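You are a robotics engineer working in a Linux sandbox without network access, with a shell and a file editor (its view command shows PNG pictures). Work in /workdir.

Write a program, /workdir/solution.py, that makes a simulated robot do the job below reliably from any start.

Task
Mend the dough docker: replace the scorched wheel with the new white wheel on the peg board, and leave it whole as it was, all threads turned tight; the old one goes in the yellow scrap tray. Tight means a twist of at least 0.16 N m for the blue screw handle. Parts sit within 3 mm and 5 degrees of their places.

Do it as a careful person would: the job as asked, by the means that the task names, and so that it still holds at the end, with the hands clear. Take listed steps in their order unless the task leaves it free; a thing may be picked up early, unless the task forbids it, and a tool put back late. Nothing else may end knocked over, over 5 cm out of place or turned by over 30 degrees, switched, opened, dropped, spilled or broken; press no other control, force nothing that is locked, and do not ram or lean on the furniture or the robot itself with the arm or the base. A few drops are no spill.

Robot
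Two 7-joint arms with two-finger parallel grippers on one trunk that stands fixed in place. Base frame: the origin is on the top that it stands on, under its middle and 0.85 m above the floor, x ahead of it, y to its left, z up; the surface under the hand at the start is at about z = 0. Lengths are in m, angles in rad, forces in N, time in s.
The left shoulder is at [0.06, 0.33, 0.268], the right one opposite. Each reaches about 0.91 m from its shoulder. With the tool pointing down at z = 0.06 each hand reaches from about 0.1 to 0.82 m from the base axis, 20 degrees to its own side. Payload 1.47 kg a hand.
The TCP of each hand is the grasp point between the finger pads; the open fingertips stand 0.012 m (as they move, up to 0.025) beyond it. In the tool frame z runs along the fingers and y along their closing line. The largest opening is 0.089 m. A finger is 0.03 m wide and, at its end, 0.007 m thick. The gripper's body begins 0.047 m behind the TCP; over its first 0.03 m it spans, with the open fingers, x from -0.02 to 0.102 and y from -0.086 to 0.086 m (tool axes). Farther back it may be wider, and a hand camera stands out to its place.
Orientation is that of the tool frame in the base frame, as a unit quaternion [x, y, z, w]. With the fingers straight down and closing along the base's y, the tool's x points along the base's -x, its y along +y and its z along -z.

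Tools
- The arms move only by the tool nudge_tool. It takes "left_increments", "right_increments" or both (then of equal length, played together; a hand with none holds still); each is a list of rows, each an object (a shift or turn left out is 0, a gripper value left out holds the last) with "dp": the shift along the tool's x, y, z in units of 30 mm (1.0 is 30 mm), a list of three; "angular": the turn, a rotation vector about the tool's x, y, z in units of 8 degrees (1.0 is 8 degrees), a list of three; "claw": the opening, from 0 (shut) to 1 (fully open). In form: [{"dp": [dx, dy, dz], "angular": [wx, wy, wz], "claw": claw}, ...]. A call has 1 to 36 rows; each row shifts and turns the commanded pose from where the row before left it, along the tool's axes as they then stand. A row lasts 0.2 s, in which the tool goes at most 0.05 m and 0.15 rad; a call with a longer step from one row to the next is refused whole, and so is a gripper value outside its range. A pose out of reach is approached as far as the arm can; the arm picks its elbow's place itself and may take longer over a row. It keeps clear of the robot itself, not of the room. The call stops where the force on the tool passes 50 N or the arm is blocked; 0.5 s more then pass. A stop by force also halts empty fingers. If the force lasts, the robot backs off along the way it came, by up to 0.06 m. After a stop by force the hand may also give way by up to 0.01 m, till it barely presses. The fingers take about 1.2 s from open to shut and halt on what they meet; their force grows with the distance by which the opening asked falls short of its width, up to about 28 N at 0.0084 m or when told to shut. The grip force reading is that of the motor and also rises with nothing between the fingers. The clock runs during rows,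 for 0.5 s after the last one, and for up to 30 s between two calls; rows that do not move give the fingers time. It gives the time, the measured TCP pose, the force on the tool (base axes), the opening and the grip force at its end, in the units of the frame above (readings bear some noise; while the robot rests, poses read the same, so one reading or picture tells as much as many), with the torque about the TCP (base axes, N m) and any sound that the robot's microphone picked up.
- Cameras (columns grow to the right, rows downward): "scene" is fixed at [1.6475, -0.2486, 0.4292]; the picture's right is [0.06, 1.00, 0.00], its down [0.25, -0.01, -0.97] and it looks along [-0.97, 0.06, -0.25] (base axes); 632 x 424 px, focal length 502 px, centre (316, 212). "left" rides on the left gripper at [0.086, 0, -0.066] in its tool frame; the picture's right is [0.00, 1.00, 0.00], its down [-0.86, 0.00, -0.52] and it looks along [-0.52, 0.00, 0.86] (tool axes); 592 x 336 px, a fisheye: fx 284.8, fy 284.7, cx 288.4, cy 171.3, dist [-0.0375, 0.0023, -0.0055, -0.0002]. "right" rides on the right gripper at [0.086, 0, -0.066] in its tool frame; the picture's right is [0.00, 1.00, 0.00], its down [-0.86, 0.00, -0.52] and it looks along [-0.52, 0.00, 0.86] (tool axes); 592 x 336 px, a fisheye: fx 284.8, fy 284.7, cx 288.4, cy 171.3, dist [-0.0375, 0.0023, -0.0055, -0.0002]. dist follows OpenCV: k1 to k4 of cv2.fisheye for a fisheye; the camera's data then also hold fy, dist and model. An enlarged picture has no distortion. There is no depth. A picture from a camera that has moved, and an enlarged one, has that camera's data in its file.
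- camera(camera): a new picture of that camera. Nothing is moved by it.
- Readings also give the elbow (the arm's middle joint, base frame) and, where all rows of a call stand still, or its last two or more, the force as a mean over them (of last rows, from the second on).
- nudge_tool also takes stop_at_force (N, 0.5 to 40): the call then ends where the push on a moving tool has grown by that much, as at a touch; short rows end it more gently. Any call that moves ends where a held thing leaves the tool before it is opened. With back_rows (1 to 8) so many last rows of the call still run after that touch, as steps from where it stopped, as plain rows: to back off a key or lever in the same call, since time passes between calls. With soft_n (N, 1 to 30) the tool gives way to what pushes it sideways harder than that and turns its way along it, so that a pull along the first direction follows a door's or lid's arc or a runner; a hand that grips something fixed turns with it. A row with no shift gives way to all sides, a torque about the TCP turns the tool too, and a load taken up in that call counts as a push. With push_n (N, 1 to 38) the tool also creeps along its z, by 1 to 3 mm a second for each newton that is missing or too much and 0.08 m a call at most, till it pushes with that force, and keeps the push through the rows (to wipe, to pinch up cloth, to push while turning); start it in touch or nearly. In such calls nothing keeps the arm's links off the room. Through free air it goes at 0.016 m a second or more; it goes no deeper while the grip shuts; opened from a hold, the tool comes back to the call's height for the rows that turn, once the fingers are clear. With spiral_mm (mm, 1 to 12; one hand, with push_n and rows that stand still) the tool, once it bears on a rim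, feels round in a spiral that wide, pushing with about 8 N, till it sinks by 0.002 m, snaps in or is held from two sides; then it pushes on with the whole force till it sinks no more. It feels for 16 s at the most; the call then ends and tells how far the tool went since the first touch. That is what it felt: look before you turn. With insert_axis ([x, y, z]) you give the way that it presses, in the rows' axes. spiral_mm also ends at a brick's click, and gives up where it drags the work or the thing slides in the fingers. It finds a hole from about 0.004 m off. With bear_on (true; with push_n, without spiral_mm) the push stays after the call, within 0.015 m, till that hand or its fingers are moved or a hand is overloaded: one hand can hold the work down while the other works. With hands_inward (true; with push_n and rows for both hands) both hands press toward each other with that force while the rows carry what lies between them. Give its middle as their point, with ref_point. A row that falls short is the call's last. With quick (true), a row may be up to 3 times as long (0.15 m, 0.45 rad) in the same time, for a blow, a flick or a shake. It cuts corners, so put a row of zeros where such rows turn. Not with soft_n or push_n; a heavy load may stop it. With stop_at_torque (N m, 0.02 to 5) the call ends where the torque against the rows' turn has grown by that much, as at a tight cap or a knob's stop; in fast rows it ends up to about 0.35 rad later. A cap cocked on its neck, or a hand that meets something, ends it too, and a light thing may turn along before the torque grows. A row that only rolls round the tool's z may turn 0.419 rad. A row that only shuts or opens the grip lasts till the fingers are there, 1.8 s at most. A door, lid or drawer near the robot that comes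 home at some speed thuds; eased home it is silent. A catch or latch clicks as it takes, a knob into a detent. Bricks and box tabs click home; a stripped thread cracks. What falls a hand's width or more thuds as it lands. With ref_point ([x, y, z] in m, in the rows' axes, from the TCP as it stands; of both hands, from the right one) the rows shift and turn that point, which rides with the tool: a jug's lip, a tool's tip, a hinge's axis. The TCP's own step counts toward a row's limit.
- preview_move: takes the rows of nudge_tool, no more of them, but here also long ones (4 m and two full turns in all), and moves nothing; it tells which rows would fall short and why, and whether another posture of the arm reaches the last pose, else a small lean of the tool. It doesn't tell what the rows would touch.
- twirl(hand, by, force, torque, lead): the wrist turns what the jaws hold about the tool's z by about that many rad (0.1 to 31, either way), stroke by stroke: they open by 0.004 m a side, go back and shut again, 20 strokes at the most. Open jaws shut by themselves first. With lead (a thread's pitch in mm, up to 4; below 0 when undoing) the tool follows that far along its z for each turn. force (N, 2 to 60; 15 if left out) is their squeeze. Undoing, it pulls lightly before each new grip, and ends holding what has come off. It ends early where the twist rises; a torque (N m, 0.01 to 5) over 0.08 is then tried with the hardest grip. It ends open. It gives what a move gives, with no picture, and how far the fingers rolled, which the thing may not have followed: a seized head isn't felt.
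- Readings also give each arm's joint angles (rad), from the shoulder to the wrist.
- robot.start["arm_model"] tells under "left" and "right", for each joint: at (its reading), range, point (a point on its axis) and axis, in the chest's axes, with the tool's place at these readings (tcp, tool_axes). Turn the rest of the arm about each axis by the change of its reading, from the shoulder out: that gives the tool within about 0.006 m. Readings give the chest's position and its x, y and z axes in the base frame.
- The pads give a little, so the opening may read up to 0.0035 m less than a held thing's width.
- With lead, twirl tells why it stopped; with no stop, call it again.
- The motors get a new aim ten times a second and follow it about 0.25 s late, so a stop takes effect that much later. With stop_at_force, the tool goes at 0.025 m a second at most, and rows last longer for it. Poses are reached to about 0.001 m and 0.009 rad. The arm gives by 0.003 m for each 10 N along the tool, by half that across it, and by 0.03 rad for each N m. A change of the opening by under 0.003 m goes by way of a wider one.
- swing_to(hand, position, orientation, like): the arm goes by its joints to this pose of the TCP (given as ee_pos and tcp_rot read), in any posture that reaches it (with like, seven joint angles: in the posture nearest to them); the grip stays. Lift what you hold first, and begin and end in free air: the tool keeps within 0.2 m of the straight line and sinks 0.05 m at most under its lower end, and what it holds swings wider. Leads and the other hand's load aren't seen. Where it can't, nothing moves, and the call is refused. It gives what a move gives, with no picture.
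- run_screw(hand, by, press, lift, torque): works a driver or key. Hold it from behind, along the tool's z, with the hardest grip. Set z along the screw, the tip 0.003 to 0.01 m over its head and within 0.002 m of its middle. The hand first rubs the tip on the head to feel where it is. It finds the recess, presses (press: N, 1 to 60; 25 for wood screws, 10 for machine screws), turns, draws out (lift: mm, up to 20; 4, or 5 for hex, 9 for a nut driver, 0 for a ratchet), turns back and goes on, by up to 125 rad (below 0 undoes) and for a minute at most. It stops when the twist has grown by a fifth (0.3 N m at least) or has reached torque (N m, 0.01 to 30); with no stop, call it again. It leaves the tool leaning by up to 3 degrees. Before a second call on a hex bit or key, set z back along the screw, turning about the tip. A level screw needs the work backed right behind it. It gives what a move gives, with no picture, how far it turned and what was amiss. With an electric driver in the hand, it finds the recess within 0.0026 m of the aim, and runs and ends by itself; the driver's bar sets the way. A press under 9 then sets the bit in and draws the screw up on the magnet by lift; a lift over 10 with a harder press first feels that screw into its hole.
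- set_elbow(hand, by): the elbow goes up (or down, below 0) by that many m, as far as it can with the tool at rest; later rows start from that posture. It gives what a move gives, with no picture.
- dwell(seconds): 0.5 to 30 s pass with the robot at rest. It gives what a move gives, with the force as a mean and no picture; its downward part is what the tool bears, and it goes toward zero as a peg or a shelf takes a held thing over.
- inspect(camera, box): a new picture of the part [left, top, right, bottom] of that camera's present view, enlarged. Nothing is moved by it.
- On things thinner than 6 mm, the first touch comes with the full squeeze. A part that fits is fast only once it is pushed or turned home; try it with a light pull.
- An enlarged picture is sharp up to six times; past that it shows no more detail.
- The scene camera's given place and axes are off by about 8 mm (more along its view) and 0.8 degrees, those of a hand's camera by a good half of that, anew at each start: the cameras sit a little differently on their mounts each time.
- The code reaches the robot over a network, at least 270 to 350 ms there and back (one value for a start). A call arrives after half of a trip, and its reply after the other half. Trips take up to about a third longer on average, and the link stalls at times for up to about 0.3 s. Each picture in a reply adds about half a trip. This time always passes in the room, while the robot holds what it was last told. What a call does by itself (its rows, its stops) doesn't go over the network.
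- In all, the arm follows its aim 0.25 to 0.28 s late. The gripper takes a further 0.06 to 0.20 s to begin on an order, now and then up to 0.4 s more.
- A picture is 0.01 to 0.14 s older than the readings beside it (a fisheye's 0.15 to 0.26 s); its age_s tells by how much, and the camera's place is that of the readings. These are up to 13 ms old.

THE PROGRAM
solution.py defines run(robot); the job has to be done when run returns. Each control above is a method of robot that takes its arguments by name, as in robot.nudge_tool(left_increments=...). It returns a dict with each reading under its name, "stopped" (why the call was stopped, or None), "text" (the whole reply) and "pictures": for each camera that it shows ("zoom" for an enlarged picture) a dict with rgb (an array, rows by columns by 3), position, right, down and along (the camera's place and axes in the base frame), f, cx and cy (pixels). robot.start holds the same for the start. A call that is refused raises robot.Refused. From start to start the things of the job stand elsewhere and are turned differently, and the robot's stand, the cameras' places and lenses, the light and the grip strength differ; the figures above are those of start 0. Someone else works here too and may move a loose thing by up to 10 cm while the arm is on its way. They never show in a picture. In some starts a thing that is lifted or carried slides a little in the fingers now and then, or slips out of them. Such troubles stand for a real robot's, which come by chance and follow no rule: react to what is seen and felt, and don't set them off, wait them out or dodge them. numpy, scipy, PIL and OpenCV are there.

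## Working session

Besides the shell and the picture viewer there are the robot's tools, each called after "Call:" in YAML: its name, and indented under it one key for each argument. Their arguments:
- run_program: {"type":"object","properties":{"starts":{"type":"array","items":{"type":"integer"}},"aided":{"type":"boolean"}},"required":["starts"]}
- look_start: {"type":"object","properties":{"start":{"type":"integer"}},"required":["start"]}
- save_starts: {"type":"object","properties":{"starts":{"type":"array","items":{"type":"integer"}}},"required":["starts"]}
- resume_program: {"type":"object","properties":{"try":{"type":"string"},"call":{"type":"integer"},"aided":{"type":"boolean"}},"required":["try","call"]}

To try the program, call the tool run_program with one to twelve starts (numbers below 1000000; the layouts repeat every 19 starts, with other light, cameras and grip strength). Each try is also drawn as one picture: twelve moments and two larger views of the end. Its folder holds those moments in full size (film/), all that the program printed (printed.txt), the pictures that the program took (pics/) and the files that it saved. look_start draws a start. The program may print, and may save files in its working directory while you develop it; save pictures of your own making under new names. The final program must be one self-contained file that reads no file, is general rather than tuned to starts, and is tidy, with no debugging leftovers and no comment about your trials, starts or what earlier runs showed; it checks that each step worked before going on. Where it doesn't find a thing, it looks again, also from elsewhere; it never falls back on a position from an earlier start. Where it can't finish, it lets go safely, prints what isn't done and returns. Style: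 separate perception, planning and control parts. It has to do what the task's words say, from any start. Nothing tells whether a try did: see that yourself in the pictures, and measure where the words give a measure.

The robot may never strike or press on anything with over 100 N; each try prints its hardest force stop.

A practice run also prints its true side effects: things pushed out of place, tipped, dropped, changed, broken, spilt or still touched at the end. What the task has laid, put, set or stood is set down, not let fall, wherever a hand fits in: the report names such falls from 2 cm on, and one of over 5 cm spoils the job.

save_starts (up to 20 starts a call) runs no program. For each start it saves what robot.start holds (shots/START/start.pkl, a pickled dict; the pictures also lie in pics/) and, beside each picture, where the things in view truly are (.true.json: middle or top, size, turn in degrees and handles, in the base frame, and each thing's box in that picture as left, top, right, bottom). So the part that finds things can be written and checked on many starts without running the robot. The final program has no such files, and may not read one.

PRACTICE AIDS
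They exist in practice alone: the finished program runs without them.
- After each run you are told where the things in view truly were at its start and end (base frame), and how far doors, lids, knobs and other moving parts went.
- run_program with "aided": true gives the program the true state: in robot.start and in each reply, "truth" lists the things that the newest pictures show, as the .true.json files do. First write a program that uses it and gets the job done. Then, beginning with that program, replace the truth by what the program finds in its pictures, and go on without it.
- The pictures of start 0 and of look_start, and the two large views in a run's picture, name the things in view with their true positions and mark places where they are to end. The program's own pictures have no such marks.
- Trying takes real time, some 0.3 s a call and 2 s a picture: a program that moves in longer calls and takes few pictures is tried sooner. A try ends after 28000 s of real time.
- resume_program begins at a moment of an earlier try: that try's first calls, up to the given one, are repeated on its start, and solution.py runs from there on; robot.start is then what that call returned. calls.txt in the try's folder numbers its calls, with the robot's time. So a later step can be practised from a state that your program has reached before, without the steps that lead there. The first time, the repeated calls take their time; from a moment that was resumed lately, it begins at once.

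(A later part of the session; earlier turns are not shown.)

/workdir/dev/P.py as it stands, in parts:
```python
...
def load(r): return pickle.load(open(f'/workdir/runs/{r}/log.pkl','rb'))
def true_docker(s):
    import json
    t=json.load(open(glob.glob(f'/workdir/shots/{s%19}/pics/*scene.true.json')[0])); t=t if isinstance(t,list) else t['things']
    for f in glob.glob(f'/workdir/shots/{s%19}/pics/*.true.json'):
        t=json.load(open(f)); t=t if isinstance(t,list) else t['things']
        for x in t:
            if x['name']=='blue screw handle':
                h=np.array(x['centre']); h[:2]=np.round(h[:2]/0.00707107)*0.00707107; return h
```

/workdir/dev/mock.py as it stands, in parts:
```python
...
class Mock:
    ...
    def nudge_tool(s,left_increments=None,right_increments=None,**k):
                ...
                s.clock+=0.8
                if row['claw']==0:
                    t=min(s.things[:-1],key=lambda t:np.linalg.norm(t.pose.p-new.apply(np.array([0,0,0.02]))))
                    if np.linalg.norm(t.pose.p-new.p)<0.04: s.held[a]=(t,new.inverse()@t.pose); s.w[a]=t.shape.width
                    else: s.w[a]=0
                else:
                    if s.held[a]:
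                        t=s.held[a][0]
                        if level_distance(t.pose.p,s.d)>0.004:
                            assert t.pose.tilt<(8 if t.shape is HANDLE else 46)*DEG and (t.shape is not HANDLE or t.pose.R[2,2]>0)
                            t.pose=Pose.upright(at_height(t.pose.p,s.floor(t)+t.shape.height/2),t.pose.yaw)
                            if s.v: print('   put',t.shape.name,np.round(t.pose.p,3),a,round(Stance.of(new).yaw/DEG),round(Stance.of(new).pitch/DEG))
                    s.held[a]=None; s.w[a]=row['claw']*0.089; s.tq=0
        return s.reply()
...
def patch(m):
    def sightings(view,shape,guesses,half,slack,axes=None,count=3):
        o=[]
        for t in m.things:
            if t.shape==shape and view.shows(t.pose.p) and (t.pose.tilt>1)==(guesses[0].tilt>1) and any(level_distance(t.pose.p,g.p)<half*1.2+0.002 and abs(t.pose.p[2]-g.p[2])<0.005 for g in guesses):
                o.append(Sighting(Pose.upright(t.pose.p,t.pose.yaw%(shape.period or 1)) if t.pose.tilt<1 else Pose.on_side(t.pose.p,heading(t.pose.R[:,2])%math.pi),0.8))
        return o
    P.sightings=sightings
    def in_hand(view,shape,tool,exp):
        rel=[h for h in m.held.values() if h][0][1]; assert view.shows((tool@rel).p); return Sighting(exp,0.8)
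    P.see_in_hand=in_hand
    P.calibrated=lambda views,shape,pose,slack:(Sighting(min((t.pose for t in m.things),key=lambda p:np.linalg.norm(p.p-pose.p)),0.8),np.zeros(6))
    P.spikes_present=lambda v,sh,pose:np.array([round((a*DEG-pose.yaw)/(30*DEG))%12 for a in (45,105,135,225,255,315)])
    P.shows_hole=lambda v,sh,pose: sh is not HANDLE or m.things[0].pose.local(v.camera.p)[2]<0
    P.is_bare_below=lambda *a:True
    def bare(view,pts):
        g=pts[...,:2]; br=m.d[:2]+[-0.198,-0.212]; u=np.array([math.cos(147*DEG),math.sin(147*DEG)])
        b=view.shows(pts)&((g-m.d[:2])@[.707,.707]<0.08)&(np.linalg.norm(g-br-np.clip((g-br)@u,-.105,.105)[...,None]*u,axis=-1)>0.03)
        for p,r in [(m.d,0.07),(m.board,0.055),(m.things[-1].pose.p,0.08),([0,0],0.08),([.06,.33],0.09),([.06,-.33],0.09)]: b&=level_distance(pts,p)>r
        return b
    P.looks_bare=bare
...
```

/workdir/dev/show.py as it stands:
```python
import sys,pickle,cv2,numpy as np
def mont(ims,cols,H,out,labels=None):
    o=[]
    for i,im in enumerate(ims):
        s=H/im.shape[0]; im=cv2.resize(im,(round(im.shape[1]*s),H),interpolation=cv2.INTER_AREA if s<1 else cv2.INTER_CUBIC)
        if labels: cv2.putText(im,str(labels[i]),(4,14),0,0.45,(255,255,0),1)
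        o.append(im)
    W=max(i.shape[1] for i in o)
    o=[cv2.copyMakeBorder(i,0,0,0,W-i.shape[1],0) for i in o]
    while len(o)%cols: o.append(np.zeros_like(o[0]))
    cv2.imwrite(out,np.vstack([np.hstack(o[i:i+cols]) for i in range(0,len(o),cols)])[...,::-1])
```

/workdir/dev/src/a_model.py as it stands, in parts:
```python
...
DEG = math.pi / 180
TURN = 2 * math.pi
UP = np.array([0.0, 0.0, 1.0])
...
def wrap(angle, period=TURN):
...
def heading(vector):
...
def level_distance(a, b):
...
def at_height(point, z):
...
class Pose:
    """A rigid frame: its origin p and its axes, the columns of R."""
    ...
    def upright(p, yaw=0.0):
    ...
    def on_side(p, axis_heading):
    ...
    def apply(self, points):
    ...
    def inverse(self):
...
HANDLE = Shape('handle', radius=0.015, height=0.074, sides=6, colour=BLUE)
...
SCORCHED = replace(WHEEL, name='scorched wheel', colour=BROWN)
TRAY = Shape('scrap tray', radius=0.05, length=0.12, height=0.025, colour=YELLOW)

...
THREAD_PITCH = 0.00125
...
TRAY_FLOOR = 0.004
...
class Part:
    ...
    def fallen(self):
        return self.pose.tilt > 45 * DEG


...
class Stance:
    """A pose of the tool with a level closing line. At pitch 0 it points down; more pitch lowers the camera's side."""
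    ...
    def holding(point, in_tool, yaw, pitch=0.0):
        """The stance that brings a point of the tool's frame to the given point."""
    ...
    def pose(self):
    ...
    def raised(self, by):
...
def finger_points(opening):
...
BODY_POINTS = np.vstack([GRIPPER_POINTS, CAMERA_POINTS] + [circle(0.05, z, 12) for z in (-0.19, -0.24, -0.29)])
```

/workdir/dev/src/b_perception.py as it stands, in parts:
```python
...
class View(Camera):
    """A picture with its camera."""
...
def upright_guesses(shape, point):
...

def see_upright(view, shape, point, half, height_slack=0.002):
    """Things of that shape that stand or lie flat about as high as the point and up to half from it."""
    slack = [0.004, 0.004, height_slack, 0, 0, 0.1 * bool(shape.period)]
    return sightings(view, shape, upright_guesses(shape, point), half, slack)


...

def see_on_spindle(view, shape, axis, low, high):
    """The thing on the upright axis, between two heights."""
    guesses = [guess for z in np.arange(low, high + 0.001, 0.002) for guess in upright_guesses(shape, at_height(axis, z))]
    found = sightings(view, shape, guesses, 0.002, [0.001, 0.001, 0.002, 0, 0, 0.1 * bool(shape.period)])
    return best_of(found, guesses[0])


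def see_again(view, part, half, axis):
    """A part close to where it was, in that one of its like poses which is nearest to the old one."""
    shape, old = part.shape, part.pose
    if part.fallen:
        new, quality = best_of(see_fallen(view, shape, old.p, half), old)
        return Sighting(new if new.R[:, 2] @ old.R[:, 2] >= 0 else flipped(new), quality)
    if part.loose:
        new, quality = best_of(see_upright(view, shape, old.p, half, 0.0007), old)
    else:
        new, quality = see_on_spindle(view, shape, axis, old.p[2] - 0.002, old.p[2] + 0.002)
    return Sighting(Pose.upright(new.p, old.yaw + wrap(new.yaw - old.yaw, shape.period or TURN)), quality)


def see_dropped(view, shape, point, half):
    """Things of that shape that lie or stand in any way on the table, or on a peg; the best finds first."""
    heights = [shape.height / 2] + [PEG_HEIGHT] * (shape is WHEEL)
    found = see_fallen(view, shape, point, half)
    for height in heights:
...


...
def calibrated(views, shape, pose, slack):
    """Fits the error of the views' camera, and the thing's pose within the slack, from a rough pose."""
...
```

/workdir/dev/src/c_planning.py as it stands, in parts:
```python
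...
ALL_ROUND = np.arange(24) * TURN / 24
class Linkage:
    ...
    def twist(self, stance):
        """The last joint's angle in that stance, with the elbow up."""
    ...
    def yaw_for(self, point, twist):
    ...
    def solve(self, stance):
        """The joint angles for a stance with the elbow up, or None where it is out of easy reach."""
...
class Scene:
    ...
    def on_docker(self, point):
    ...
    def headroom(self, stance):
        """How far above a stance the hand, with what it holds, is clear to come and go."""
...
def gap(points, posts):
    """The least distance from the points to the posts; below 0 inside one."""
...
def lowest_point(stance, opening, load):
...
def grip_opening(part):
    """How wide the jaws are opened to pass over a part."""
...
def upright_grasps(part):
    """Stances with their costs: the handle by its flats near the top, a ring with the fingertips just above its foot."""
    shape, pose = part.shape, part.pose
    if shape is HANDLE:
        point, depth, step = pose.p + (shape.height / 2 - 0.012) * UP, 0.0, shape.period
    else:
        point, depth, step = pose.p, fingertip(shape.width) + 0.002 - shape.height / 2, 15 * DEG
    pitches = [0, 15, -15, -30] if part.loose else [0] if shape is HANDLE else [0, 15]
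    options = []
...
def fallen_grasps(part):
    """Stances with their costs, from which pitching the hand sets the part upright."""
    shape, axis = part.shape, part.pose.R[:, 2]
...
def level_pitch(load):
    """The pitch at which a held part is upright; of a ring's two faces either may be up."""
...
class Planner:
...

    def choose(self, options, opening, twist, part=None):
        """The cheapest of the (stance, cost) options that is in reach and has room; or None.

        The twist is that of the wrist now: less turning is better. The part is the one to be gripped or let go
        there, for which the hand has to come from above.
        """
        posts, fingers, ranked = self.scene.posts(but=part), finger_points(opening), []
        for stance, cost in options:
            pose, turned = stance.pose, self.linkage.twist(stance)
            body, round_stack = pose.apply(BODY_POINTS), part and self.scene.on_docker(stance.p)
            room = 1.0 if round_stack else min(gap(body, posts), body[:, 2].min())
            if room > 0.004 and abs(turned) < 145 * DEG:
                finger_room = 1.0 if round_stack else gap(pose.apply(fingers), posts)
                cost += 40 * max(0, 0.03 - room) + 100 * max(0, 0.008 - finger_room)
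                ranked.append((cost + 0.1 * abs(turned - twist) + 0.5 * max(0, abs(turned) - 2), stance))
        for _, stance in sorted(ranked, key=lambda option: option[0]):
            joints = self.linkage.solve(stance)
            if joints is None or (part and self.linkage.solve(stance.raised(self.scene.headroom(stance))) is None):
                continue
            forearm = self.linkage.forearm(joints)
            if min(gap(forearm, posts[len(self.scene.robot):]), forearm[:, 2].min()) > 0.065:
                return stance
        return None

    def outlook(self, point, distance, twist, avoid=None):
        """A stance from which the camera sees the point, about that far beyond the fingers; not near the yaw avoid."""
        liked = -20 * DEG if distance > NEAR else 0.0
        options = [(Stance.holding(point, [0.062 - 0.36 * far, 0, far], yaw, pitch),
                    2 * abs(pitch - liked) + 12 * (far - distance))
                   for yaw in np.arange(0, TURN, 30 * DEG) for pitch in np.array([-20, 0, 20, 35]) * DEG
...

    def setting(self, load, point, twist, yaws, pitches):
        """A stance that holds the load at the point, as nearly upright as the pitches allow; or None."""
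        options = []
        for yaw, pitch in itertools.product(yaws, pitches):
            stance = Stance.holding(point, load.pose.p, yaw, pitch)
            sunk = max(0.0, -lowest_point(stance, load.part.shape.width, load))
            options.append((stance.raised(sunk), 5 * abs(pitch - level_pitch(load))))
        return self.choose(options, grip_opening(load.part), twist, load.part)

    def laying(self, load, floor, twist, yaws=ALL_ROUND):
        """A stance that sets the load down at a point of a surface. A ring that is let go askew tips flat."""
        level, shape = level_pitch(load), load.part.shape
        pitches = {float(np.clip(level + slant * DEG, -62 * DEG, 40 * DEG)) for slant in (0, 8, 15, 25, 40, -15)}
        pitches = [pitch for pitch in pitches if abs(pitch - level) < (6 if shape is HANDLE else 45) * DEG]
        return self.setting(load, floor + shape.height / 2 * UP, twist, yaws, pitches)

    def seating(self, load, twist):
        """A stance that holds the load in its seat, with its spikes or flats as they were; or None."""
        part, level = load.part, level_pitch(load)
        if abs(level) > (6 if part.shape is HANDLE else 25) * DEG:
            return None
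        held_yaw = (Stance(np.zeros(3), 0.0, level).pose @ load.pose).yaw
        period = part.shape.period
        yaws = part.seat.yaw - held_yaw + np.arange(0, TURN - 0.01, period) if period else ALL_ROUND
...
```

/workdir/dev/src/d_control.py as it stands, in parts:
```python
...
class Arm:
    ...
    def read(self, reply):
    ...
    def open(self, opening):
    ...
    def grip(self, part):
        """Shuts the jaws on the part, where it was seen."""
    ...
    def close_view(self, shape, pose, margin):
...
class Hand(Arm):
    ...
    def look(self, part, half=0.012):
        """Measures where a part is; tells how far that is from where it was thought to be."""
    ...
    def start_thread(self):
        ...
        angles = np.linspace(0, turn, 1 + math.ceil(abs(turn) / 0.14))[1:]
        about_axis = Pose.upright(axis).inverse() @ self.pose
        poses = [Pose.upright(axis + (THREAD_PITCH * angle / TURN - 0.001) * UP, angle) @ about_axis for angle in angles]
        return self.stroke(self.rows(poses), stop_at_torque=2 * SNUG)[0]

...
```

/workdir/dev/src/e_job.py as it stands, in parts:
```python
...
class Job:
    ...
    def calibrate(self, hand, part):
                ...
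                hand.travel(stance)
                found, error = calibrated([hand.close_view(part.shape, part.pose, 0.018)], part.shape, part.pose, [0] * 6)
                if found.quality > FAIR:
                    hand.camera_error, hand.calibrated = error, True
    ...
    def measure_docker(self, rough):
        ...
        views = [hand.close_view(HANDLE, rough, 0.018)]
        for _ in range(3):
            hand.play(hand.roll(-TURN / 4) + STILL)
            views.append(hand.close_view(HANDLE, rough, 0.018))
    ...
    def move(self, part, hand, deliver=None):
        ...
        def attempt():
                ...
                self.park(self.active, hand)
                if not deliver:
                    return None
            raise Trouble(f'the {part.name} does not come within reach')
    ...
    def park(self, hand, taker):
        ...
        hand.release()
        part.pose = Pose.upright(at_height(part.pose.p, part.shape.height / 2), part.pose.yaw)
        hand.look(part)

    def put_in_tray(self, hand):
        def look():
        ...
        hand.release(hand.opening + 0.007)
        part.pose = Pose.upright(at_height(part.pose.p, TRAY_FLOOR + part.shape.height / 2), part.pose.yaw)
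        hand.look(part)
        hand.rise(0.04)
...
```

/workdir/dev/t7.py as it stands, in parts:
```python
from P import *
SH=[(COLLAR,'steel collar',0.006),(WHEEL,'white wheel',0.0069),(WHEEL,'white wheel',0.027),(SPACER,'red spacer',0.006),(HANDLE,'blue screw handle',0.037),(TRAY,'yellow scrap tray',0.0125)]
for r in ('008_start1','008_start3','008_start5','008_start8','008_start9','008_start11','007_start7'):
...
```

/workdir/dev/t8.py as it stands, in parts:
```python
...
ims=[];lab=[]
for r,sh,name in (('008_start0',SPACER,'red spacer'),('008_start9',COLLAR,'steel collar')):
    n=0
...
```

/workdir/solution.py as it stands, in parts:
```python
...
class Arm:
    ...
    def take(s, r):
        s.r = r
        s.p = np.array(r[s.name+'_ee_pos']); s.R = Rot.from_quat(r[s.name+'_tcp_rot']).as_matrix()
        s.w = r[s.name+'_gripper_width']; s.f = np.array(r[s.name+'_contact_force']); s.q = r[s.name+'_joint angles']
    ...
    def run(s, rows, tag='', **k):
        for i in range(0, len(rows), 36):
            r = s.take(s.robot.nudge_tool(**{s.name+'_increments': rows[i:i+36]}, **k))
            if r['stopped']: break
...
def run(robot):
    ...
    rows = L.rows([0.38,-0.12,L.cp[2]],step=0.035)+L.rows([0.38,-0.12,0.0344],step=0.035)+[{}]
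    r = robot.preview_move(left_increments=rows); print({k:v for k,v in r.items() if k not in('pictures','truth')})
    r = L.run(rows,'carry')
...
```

```bash
cd /workdir/dev; python3 - <<'E'
def sub(f,a,b):
    s=open(f).read(); assert s.count(a)==1,(f,a,s.count(a)); open(f,'w').write(s.replace(a,b))
C='src/c_planning.py'
s=open(C).read()
i=s.index('    def choose(self'); j=s.index('    def outlook(self')
s=s[:i]+'''    def choose(self, options, opening, twist, part=None):
        """The cheapest of the (stance, cost) options that is in reach and has room; or None.

        The twist is that of the wrist now: less turning is better. The part is the one to be gripped or let go
        there, for which the hand has to come from above.
        """
        posts, fingers, ranked = self.scene.posts(but=part), finger_points(opening), []
        for stance, cost in options:
            turned = self.linkage.twist(stance)
            if abs(turned) > 145 * DEG:
                continue
            if not (part and self.scene.on_docker(stance.p)):
                body = stance.pose.apply(BODY_POINTS)
                body_room, finger_room = min(gap(body, posts), body[:, 2].min()), gap(stance.pose.apply(fingers), posts)
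                if body_room < 0.006 or finger_room < -0.002:
                    continue
                cost += 40 * max(0, 0.03 - body_room) + 100 * max(0, 0.008 - finger_room)
            ranked.append((cost + 0.1 * abs(turned - twist) + 0.5 * max(0, abs(turned) - 2), stance))
        for _, stance in sorted(ranked, key=lambda option: option[0]):
            above = stance.raised(self.scene.headroom(stance) if part else 0.0)
            joints = self.linkage.solve(stance)
            if joints is not None and self.linkage.solve(above) is not None:
                forearm = self.linkage.forearm(joints)
                if (min(gap(forearm, posts[len(self.scene.robot):]), forearm[:, 2].min()) > 0.065
                        and gap(above.pose.apply(np.vstack([BODY_POINTS, fingers])), posts) > 0.006):
                    return stance
        return None

'''+s[j:]
i=s.index('    def setting(self'); j=s.index('    def seating(self')
s=s[:i]+'''    def setting(self, load, point, twist, yaws, pitches):
        """A stance that holds the load at the point, as nearly upright as the pitches allow; or None."""
        options = []
        for yaw, pitch in itertools.product(yaws, pitches):
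            stance = Stance.holding(point, load.pose.p, yaw, pitch)
            sunk = max(0.0, -lowest_point(stance, load.part.shape.width, load))
            options.append((stance.raised(sunk), 5 * abs(pitch - level_pitch(load))))
        return self.choose(options, grip_opening(load.part), twist, load.part)

    def laying(self, load, floor, twist, yaws=ALL_ROUND):
        """A stance that sets the load down at a point of a surface; or None.

        A ring that is let go askew tips flat. A handle that can't be stood up is laid down for a better grip.
        """
        level, shape = level_pitch(load), load.part.shape
        pitches = {float(np.clip(level + slant * DEG, -62 * DEG, 40 * DEG)) for slant in (0, 8, 15, 25, 40, -15)}
        pitches = [pitch for pitch in pitches if abs(pitch - level) < (8 if shape is HANDLE else 50) * DEG]
        if pitches:
            return self.setting(load, floor + shape.height / 2 * UP, twist, yaws, pitches)
        yaws = [self.linkage.yaw_for(floor, side * TURN / 4) for side in (1, -1)]
        return self.setting(load, floor + shape.width / 2 * UP, twist, yaws, [wrap(level + TURN / 4, math.pi)])

'''+s[j:]
s=s.replace('''    """Stances with their costs, from which pitching the hand sets the part upright."""''','''    """Stances with their costs; the cheap ones are those from which pitching the hand sets the part upright."""''')
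s=s.replace('''    if shape is HANDLE:
        ways = [(-axis, 30, 0), (axis, -52, 1)]
    else:
        ways = [(way, pitch, (15 - pitch) / 30) for way in (axis, -axis) for pitch in (15, 0, -20, -45)]
''','''    ways = [(way, pitch, abs(15 - pitch) / 30) for way in (axis, -axis) for pitch in (30, 15, 0, -15, -30, -45)]
    if shape is HANDLE:
        ways = [(-axis, 30, -4)] + [(way, pitch, abs(pitch) / 30) for way, pitch, _ in ways]
''')
s=s.replace('''    """Stances with their costs: the handle by its flats near the top, a ring with the fingertips just above its foot."""''','''    """Stances with their costs: the handle by its flats near the top, a ring with the fingertips near its foot."""''')
open(C,'w').write(s)
B='src/b_perception.py'
sub(B,'''    guesses = [guess for z in np.arange(low, high + 0.001, 0.002) for guess in upright_guesses(shape, at_height(axis, z))]
''','''    heights = np.arange(low, high + 0.001, 0.002)
    guesses = [guess for z in heights for guess in upright_guesses(shape, at_height(axis, z))]
''')
sub('src/d_control.py','''        about_axis = Pose.upright(axis).inverse() @ self.pose
        poses = [Pose.upright(axis + (THREAD_PITCH * angle / TURN - 0.001) * UP, angle) @ about_axis for angle in angles]
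''','''        tool = Pose.upright(axis).inverse() @ self.pose
        poses = [Pose.upright(axis + (THREAD_PITCH * angle / TURN - 0.001) * UP, angle) @ tool for angle in angles]
''')
J='src/e_job.py'
sub(J,'''                found, error = calibrated([hand.close_view(part.shape, part.pose, 0.018)], part.shape, part.pose, [0] * 6)
''','''                view = hand.close_view(part.shape, part.pose, 0.018)
                found, error = calibrated([view], part.shape, part.pose, np.zeros(6))
''')
sub(J,'''            for _ in range(3):
                if not self.active.load:''','''            for _ in range(5):
                if not self.active.load:''')
sub(J,'''                if not deliver:
                    return None''','''                if not deliver and not part.fallen:
                    return None''')
sub(J,'''        part.pose = Pose.upright(at_height(part.pose.p, part.shape.height / 2), part.pose.yaw)
        hand.look(part)

    def put_in_tray''','''        part.come_to_rest(0.0)
        hand.look(part)

    def put_in_tray''')
sub(J,'''        part.pose = Pose.upright(at_height(part.pose.p, TRAY_FLOOR + part.shape.height / 2), part.pose.yaw)
''','''        part.come_to_rest(TRAY_FLOOR)
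''')
sub('src/a_model.py','''        return self.pose.tilt > 45 * DEG
''','''        return self.pose.tilt > 60 * DEG

    def come_to_rest(self, floor):
        """Takes the pose that it falls into when it is let go on a level surface."""
        if self.fallen:
            self.pose = Pose.on_side(at_height(self.pose.p, floor + self.shape.width / 2), heading(self.pose.R[:, 2]))
        else:
            self.pose = Pose.upright(at_height(self.pose.p, floor + self.shape.height / 2), self.pose.yaw)
''')
sub('mock.py','''                        if level_distance(t.pose.p,s.d)>0.004:
                            assert t.pose.tilt<(8 if t.shape is HANDLE else 46)*DEG''','''                        if t.shape is HANDLE and t.pose.tilt>80*DEG: t.pose=Pose.on_side(at_height(t.pose.p,.013),heading(t.pose.R[:,2]))
                        elif level_distance(t.pose.p,s.d)>0.004:
                            assert t.pose.tilt<(8 if t.shape is HANDLE else 51)*DEG''')
E
export OMP_NUM_THREADS=1; (python3 mock.py 0 14 0.03 > ../tmp/a.txt &  python3 mock.py 14 28 0.03 > ../tmp/b.txt; wait); cat ../tmp/a.txt ../tmp/b.txt | sed 's/Not done.*//' | cut -c1-420
```

```text
0 0 sim 420 calls 161 pics 55 swings 7 short 0.00 cpu 22 [('handle', [-0.1, -0.0], -97), ('collar', [-0.12, -0.0], -49), ('white wheel', [-0.03, 0.08], None), ('white wheel', [-0.09, 0.11], None), ('white wheel', [-0.11, 0.05], None)] ['Trying again: the left hand has no stance for that.', 'Stopped: neither hand can grip the white wheel. 
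1 1 sim 323 calls 129 pics 36 swings 9 short 0.00 cpu 50 [('handle', [-0.17, -0.01], -76), ('scorched wheel', [0.07, -0.04], None)] ['Trying again: there is no free way for the hand.', 'Trying again: there is no free way for the hand.', 'Trying again: there is no free way for the hand.', 'Trying again: there is no free way for the hand.', 'Trying again: there is no free way for the hand.', 'Trying again: there is no 
2 2 sim 695 calls 259 pics 74 swings 15 short 0.61 cpu 37 [('scorched wheel', [0.02, -0.09], None), ('scorched wheel', [0.26, -0.17], None), ('white wheel', [-0.14, 0.16], None), ('collar', [-0.07, 0.12], -105)] ['The docker is mended.']
3 3 sim 566 calls 215 pics 58 swings 7 short 0.00 cpu 21 [('collar', [0.03, -0.08], None), ('white wheel', [-0.05, 0.09], None)] ['The docker is mended.']
4 4 sim 554 calls 207 pics 55 swings 7 short 0.13 cpu 23 [('collar', [-0.03, -0.11], None)] ['The docker is mended.']
5 5 sim 257 calls 98 pics 28 swings 3 short 0.00 cpu 16 [('white wheel', [-0.08, 0.01], None), ('spacer', [-0.11, 0.17], -18)] ['Stopped: neither hand can grip the spacer. 
6 6 sim 165 calls 64 pics 13 swings 3 short 0.00 cpu 4 [('collar', [-0.09, 0.02], 75)] ['Stopped: neither hand can grip the collar. 
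7 7 sim 138 calls 52 pics 9 swings 3 short 0.00 cpu 3 [('handle', [-0.06, -0.05], 109)] ['Stopped: neither hand can grip the handle. 
8 8 sim 644 calls 245 pics 73 swings 7 short 0.13 cpu 29 [('collar', [-0.12, -0.12], None), ('white wheel', [-0.22, 0.01], None), ('collar', [-0.07, -0.1], None), ('collar', [-0.09, -0.04], -64)] ['The docker is mended.']
9 9 sim 640 calls 241 pics 69 swings 11 short 0.00 cpu 30 [('handle', [-0.17, -0.11], 2), ('scorched wheel', [0.04, -0.08], None), ('spacer', [-0.03, 0.09], -54)] ['The docker is mended.']
10 10 sim 544 calls 206 pics 54 swings 7 short 0.13 cpu 22 [('white wheel', [-0.22, 0.01], None)] ['The docker is mended.']
11 11 sim 849 calls 330 pics 139 swings 7 short 0.00 cpu 21 [('handle', [-0.08, -0.06], 47), ('handle', [-0.16, -0.12], -111), ('collar', [-0.05, 0.09], None), ('collar', [-0.14, 0.21], 105)] ['Trying again: the handle does not come within reach.', 'Trying again: the handle does not come within reach.', 'The docker is mended.']
12 12 sim 417 calls 159 pics 53 swings 7 short 0.13 cpu 15 [('handle', [-0.14, -0.19], 150), ('white wheel', [-0.08, -0.02], None), ('spacer', [-0.14, 0.02], None)] ['Stopped: neither hand can grip the spacer. 
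13 13 sim 593 calls 223 pics 61 swings 11 short 0.00 cpu 18 [('handle', [-0.14, -0.06], -67), ('scorched wheel', [0.05, -0.06], None)] ['The docker is mended.']
14 14 sim 321 calls 127 pics 32 swings 9 short 0.16 cpu 60 [('white wheel', [-0.13, -0.02], None), ('scorched wheel', [0.04, -0.08], None)] ['Trying again: there is no free way for the hand.', 'Trying again: there is no free way for the hand.', 'Trying again: there is no free way for the hand.', 'Trying again: there is no free way for the hand.', 'Trying again: there is no free way for the hand.', 'Trying again: ther
15 15 sim 715 calls 266 pics 86 swings 7 short 0.03 cpu 34 [('handle', [-0.18, -0.06], -168), ('spacer', [-0.06, 0.06], None), ('white wheel', [-0.17, 0.03], None), ('spacer', [-0.03, -0.1], 103), ('spacer', [-0.0, -0.1], 122), ('spacer', [0.02, -0.09], 72)] ['The docker is mended.']
16 16 sim 278 calls 107 pics 31 swings 3 short 0.00 cpu 39 [('handle', [-0.09, -0.05], -110), ('spacer', [-0.19, 0.07], 115)] ['Trying again: there is no free way for the hand.', 'Trying again: there is no free way for the hand.', 'Trying again: there is no free way for the hand.', 'Trying again: there is no free way for the hand.', 'Trying again: there is no free way for the hand.', 'Trying again: there is no free w
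17 17 sim 140 calls 52 pics 9 swings 3 short 0.00 cpu 2 [('handle', [-0.15, 0.04], -1)] ['Stopped: neither hand can grip the handle. 
18 18 sim 667 calls 247 pics 76 swings 11 short 0.00 cpu 28 [('handle', [-0.15, -0.06], -130), ('collar', [-0.04, -0.07], 7), ('collar', [-0.08, -0.1], -120), ('scorched wheel', [0.04, -0.23], None)] ['The docker is mended.']
0 19 sim 644 calls 242 pics 71 swings 11 short 0.02 cpu 23 [('scorched wheel', [-0.0, -0.11], None), ('handle', [-0.19, -0.05], 31)] ['The docker is mended.']
1 20 sim 219 calls 82 pics 22 swings 3 short 0.00 cpu 10 [('collar', [-0.09, 0.04], None)] ['Trying again: the fingers met something on their way to the collar.', 'Trying again: the fingers met something on their way to the collar.', 'Trying again: the fingers met something on their way to the collar.', 'Trying again: the fingers met something on their way to the collar.', 'Trying again: the fingers met something on 
2 21 sim 654 calls 251 pics 85 swings 23 short 0.30 cpu 46 [('collar', [-0.08, 0.16], None), ('white wheel', [-0.12, 0.18], None), ('white wheel', [-0.14, 0.13], None), ('spacer', [-0.29, -0.04], None), ('scorched wheel', [-0.1, -0.08], None), ('scorched wheel', [0.0, -0.2], None), ('scorched wheel', [-0.01, -0.2], None), ('scorched wheel', [0.22, -0.23], None), ('spacer', [-0.21, -0.0], -105), ('spacer', [-0.01, -0.
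3 22 sim 283 calls 106 pics 32 swings 3 short 0.00 cpu 13 [('spacer', [-0.05, 0.07], None)] ['Trying again: the fingers met something on their way to the spacer.', 'Trying again: the fingers met something on their way to the spacer.', 'Trying again: the fingers met something on their way to the spacer.', 'Trying again: the fingers met something on their way to the spacer.', 'Trying again: the fingers met something on
4 23 sim 877 calls 326 pics 128 swings 7 short 0.33 cpu 32 [('collar', [-0.06, 0.07], None), ('handle', [-0.07, -0.08], -62), ('handle', [-0.12, -0.09], -99), ('handle', [-0.15, -0.15], 35), ('handle', [-0.15, -0.12], -96), ('handle', [-0.05, -0.13], -74)] ['The docker is mended.']
5 24 sim 437 calls 166 pics 52 swings 7 short 0.00 cpu 14 [('handle', [0.01, -0.08], 30)] ['Stopped: neither hand can grip the handle. 
6 25 sim 835 calls 320 pics 132 swings 7 short 0.00 cpu 26 [('handle', [-0.12, -0.18], 70), ('handle', [-0.13, -0.1], 28), ('handle', [-0.15, -0.14], 139), ('spacer', [-0.16, 0.1], 26)] ['Trying again: the handle does not come within reach.', 'The docker is mended.']
7 26 sim 596 calls 230 pics 79 swings 15 short 0.00 cpu 33 [('scorched wheel', [0.01, -0.09], None), ('scorched wheel', [0.09, -0.3], None), ('spacer', [-0.04, 0.08], None), ('handle', [-0.26, 0.04], -156), ('handle', [-0.24, -0.09], -45), ('handle', [-0.16, -0.05], 50)] ['Trying again: there is no free way for the hand.', 'Trying again: there is no free way for the hand.', 'Trying again: there is no free way for the
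8 27 sim 461 calls 178 pics 62 swings 9 short 0.13 cpu 52 [('handle', [-0.07, 0.08], 145), ('collar', [-0.12, -0.06], -40), ('collar', [-0.14, -0.07], -52), ('white wheel', [-0.14, 0.03], None), ('white wheel', [-0.32, 0.08], None), ('scorched wheel', [0.04, -0.07], None)] ['Trying again: there is no free way for the hand.', 'Trying again: there is no free way for the hand.', 'Trying again: there is no free way for t
```

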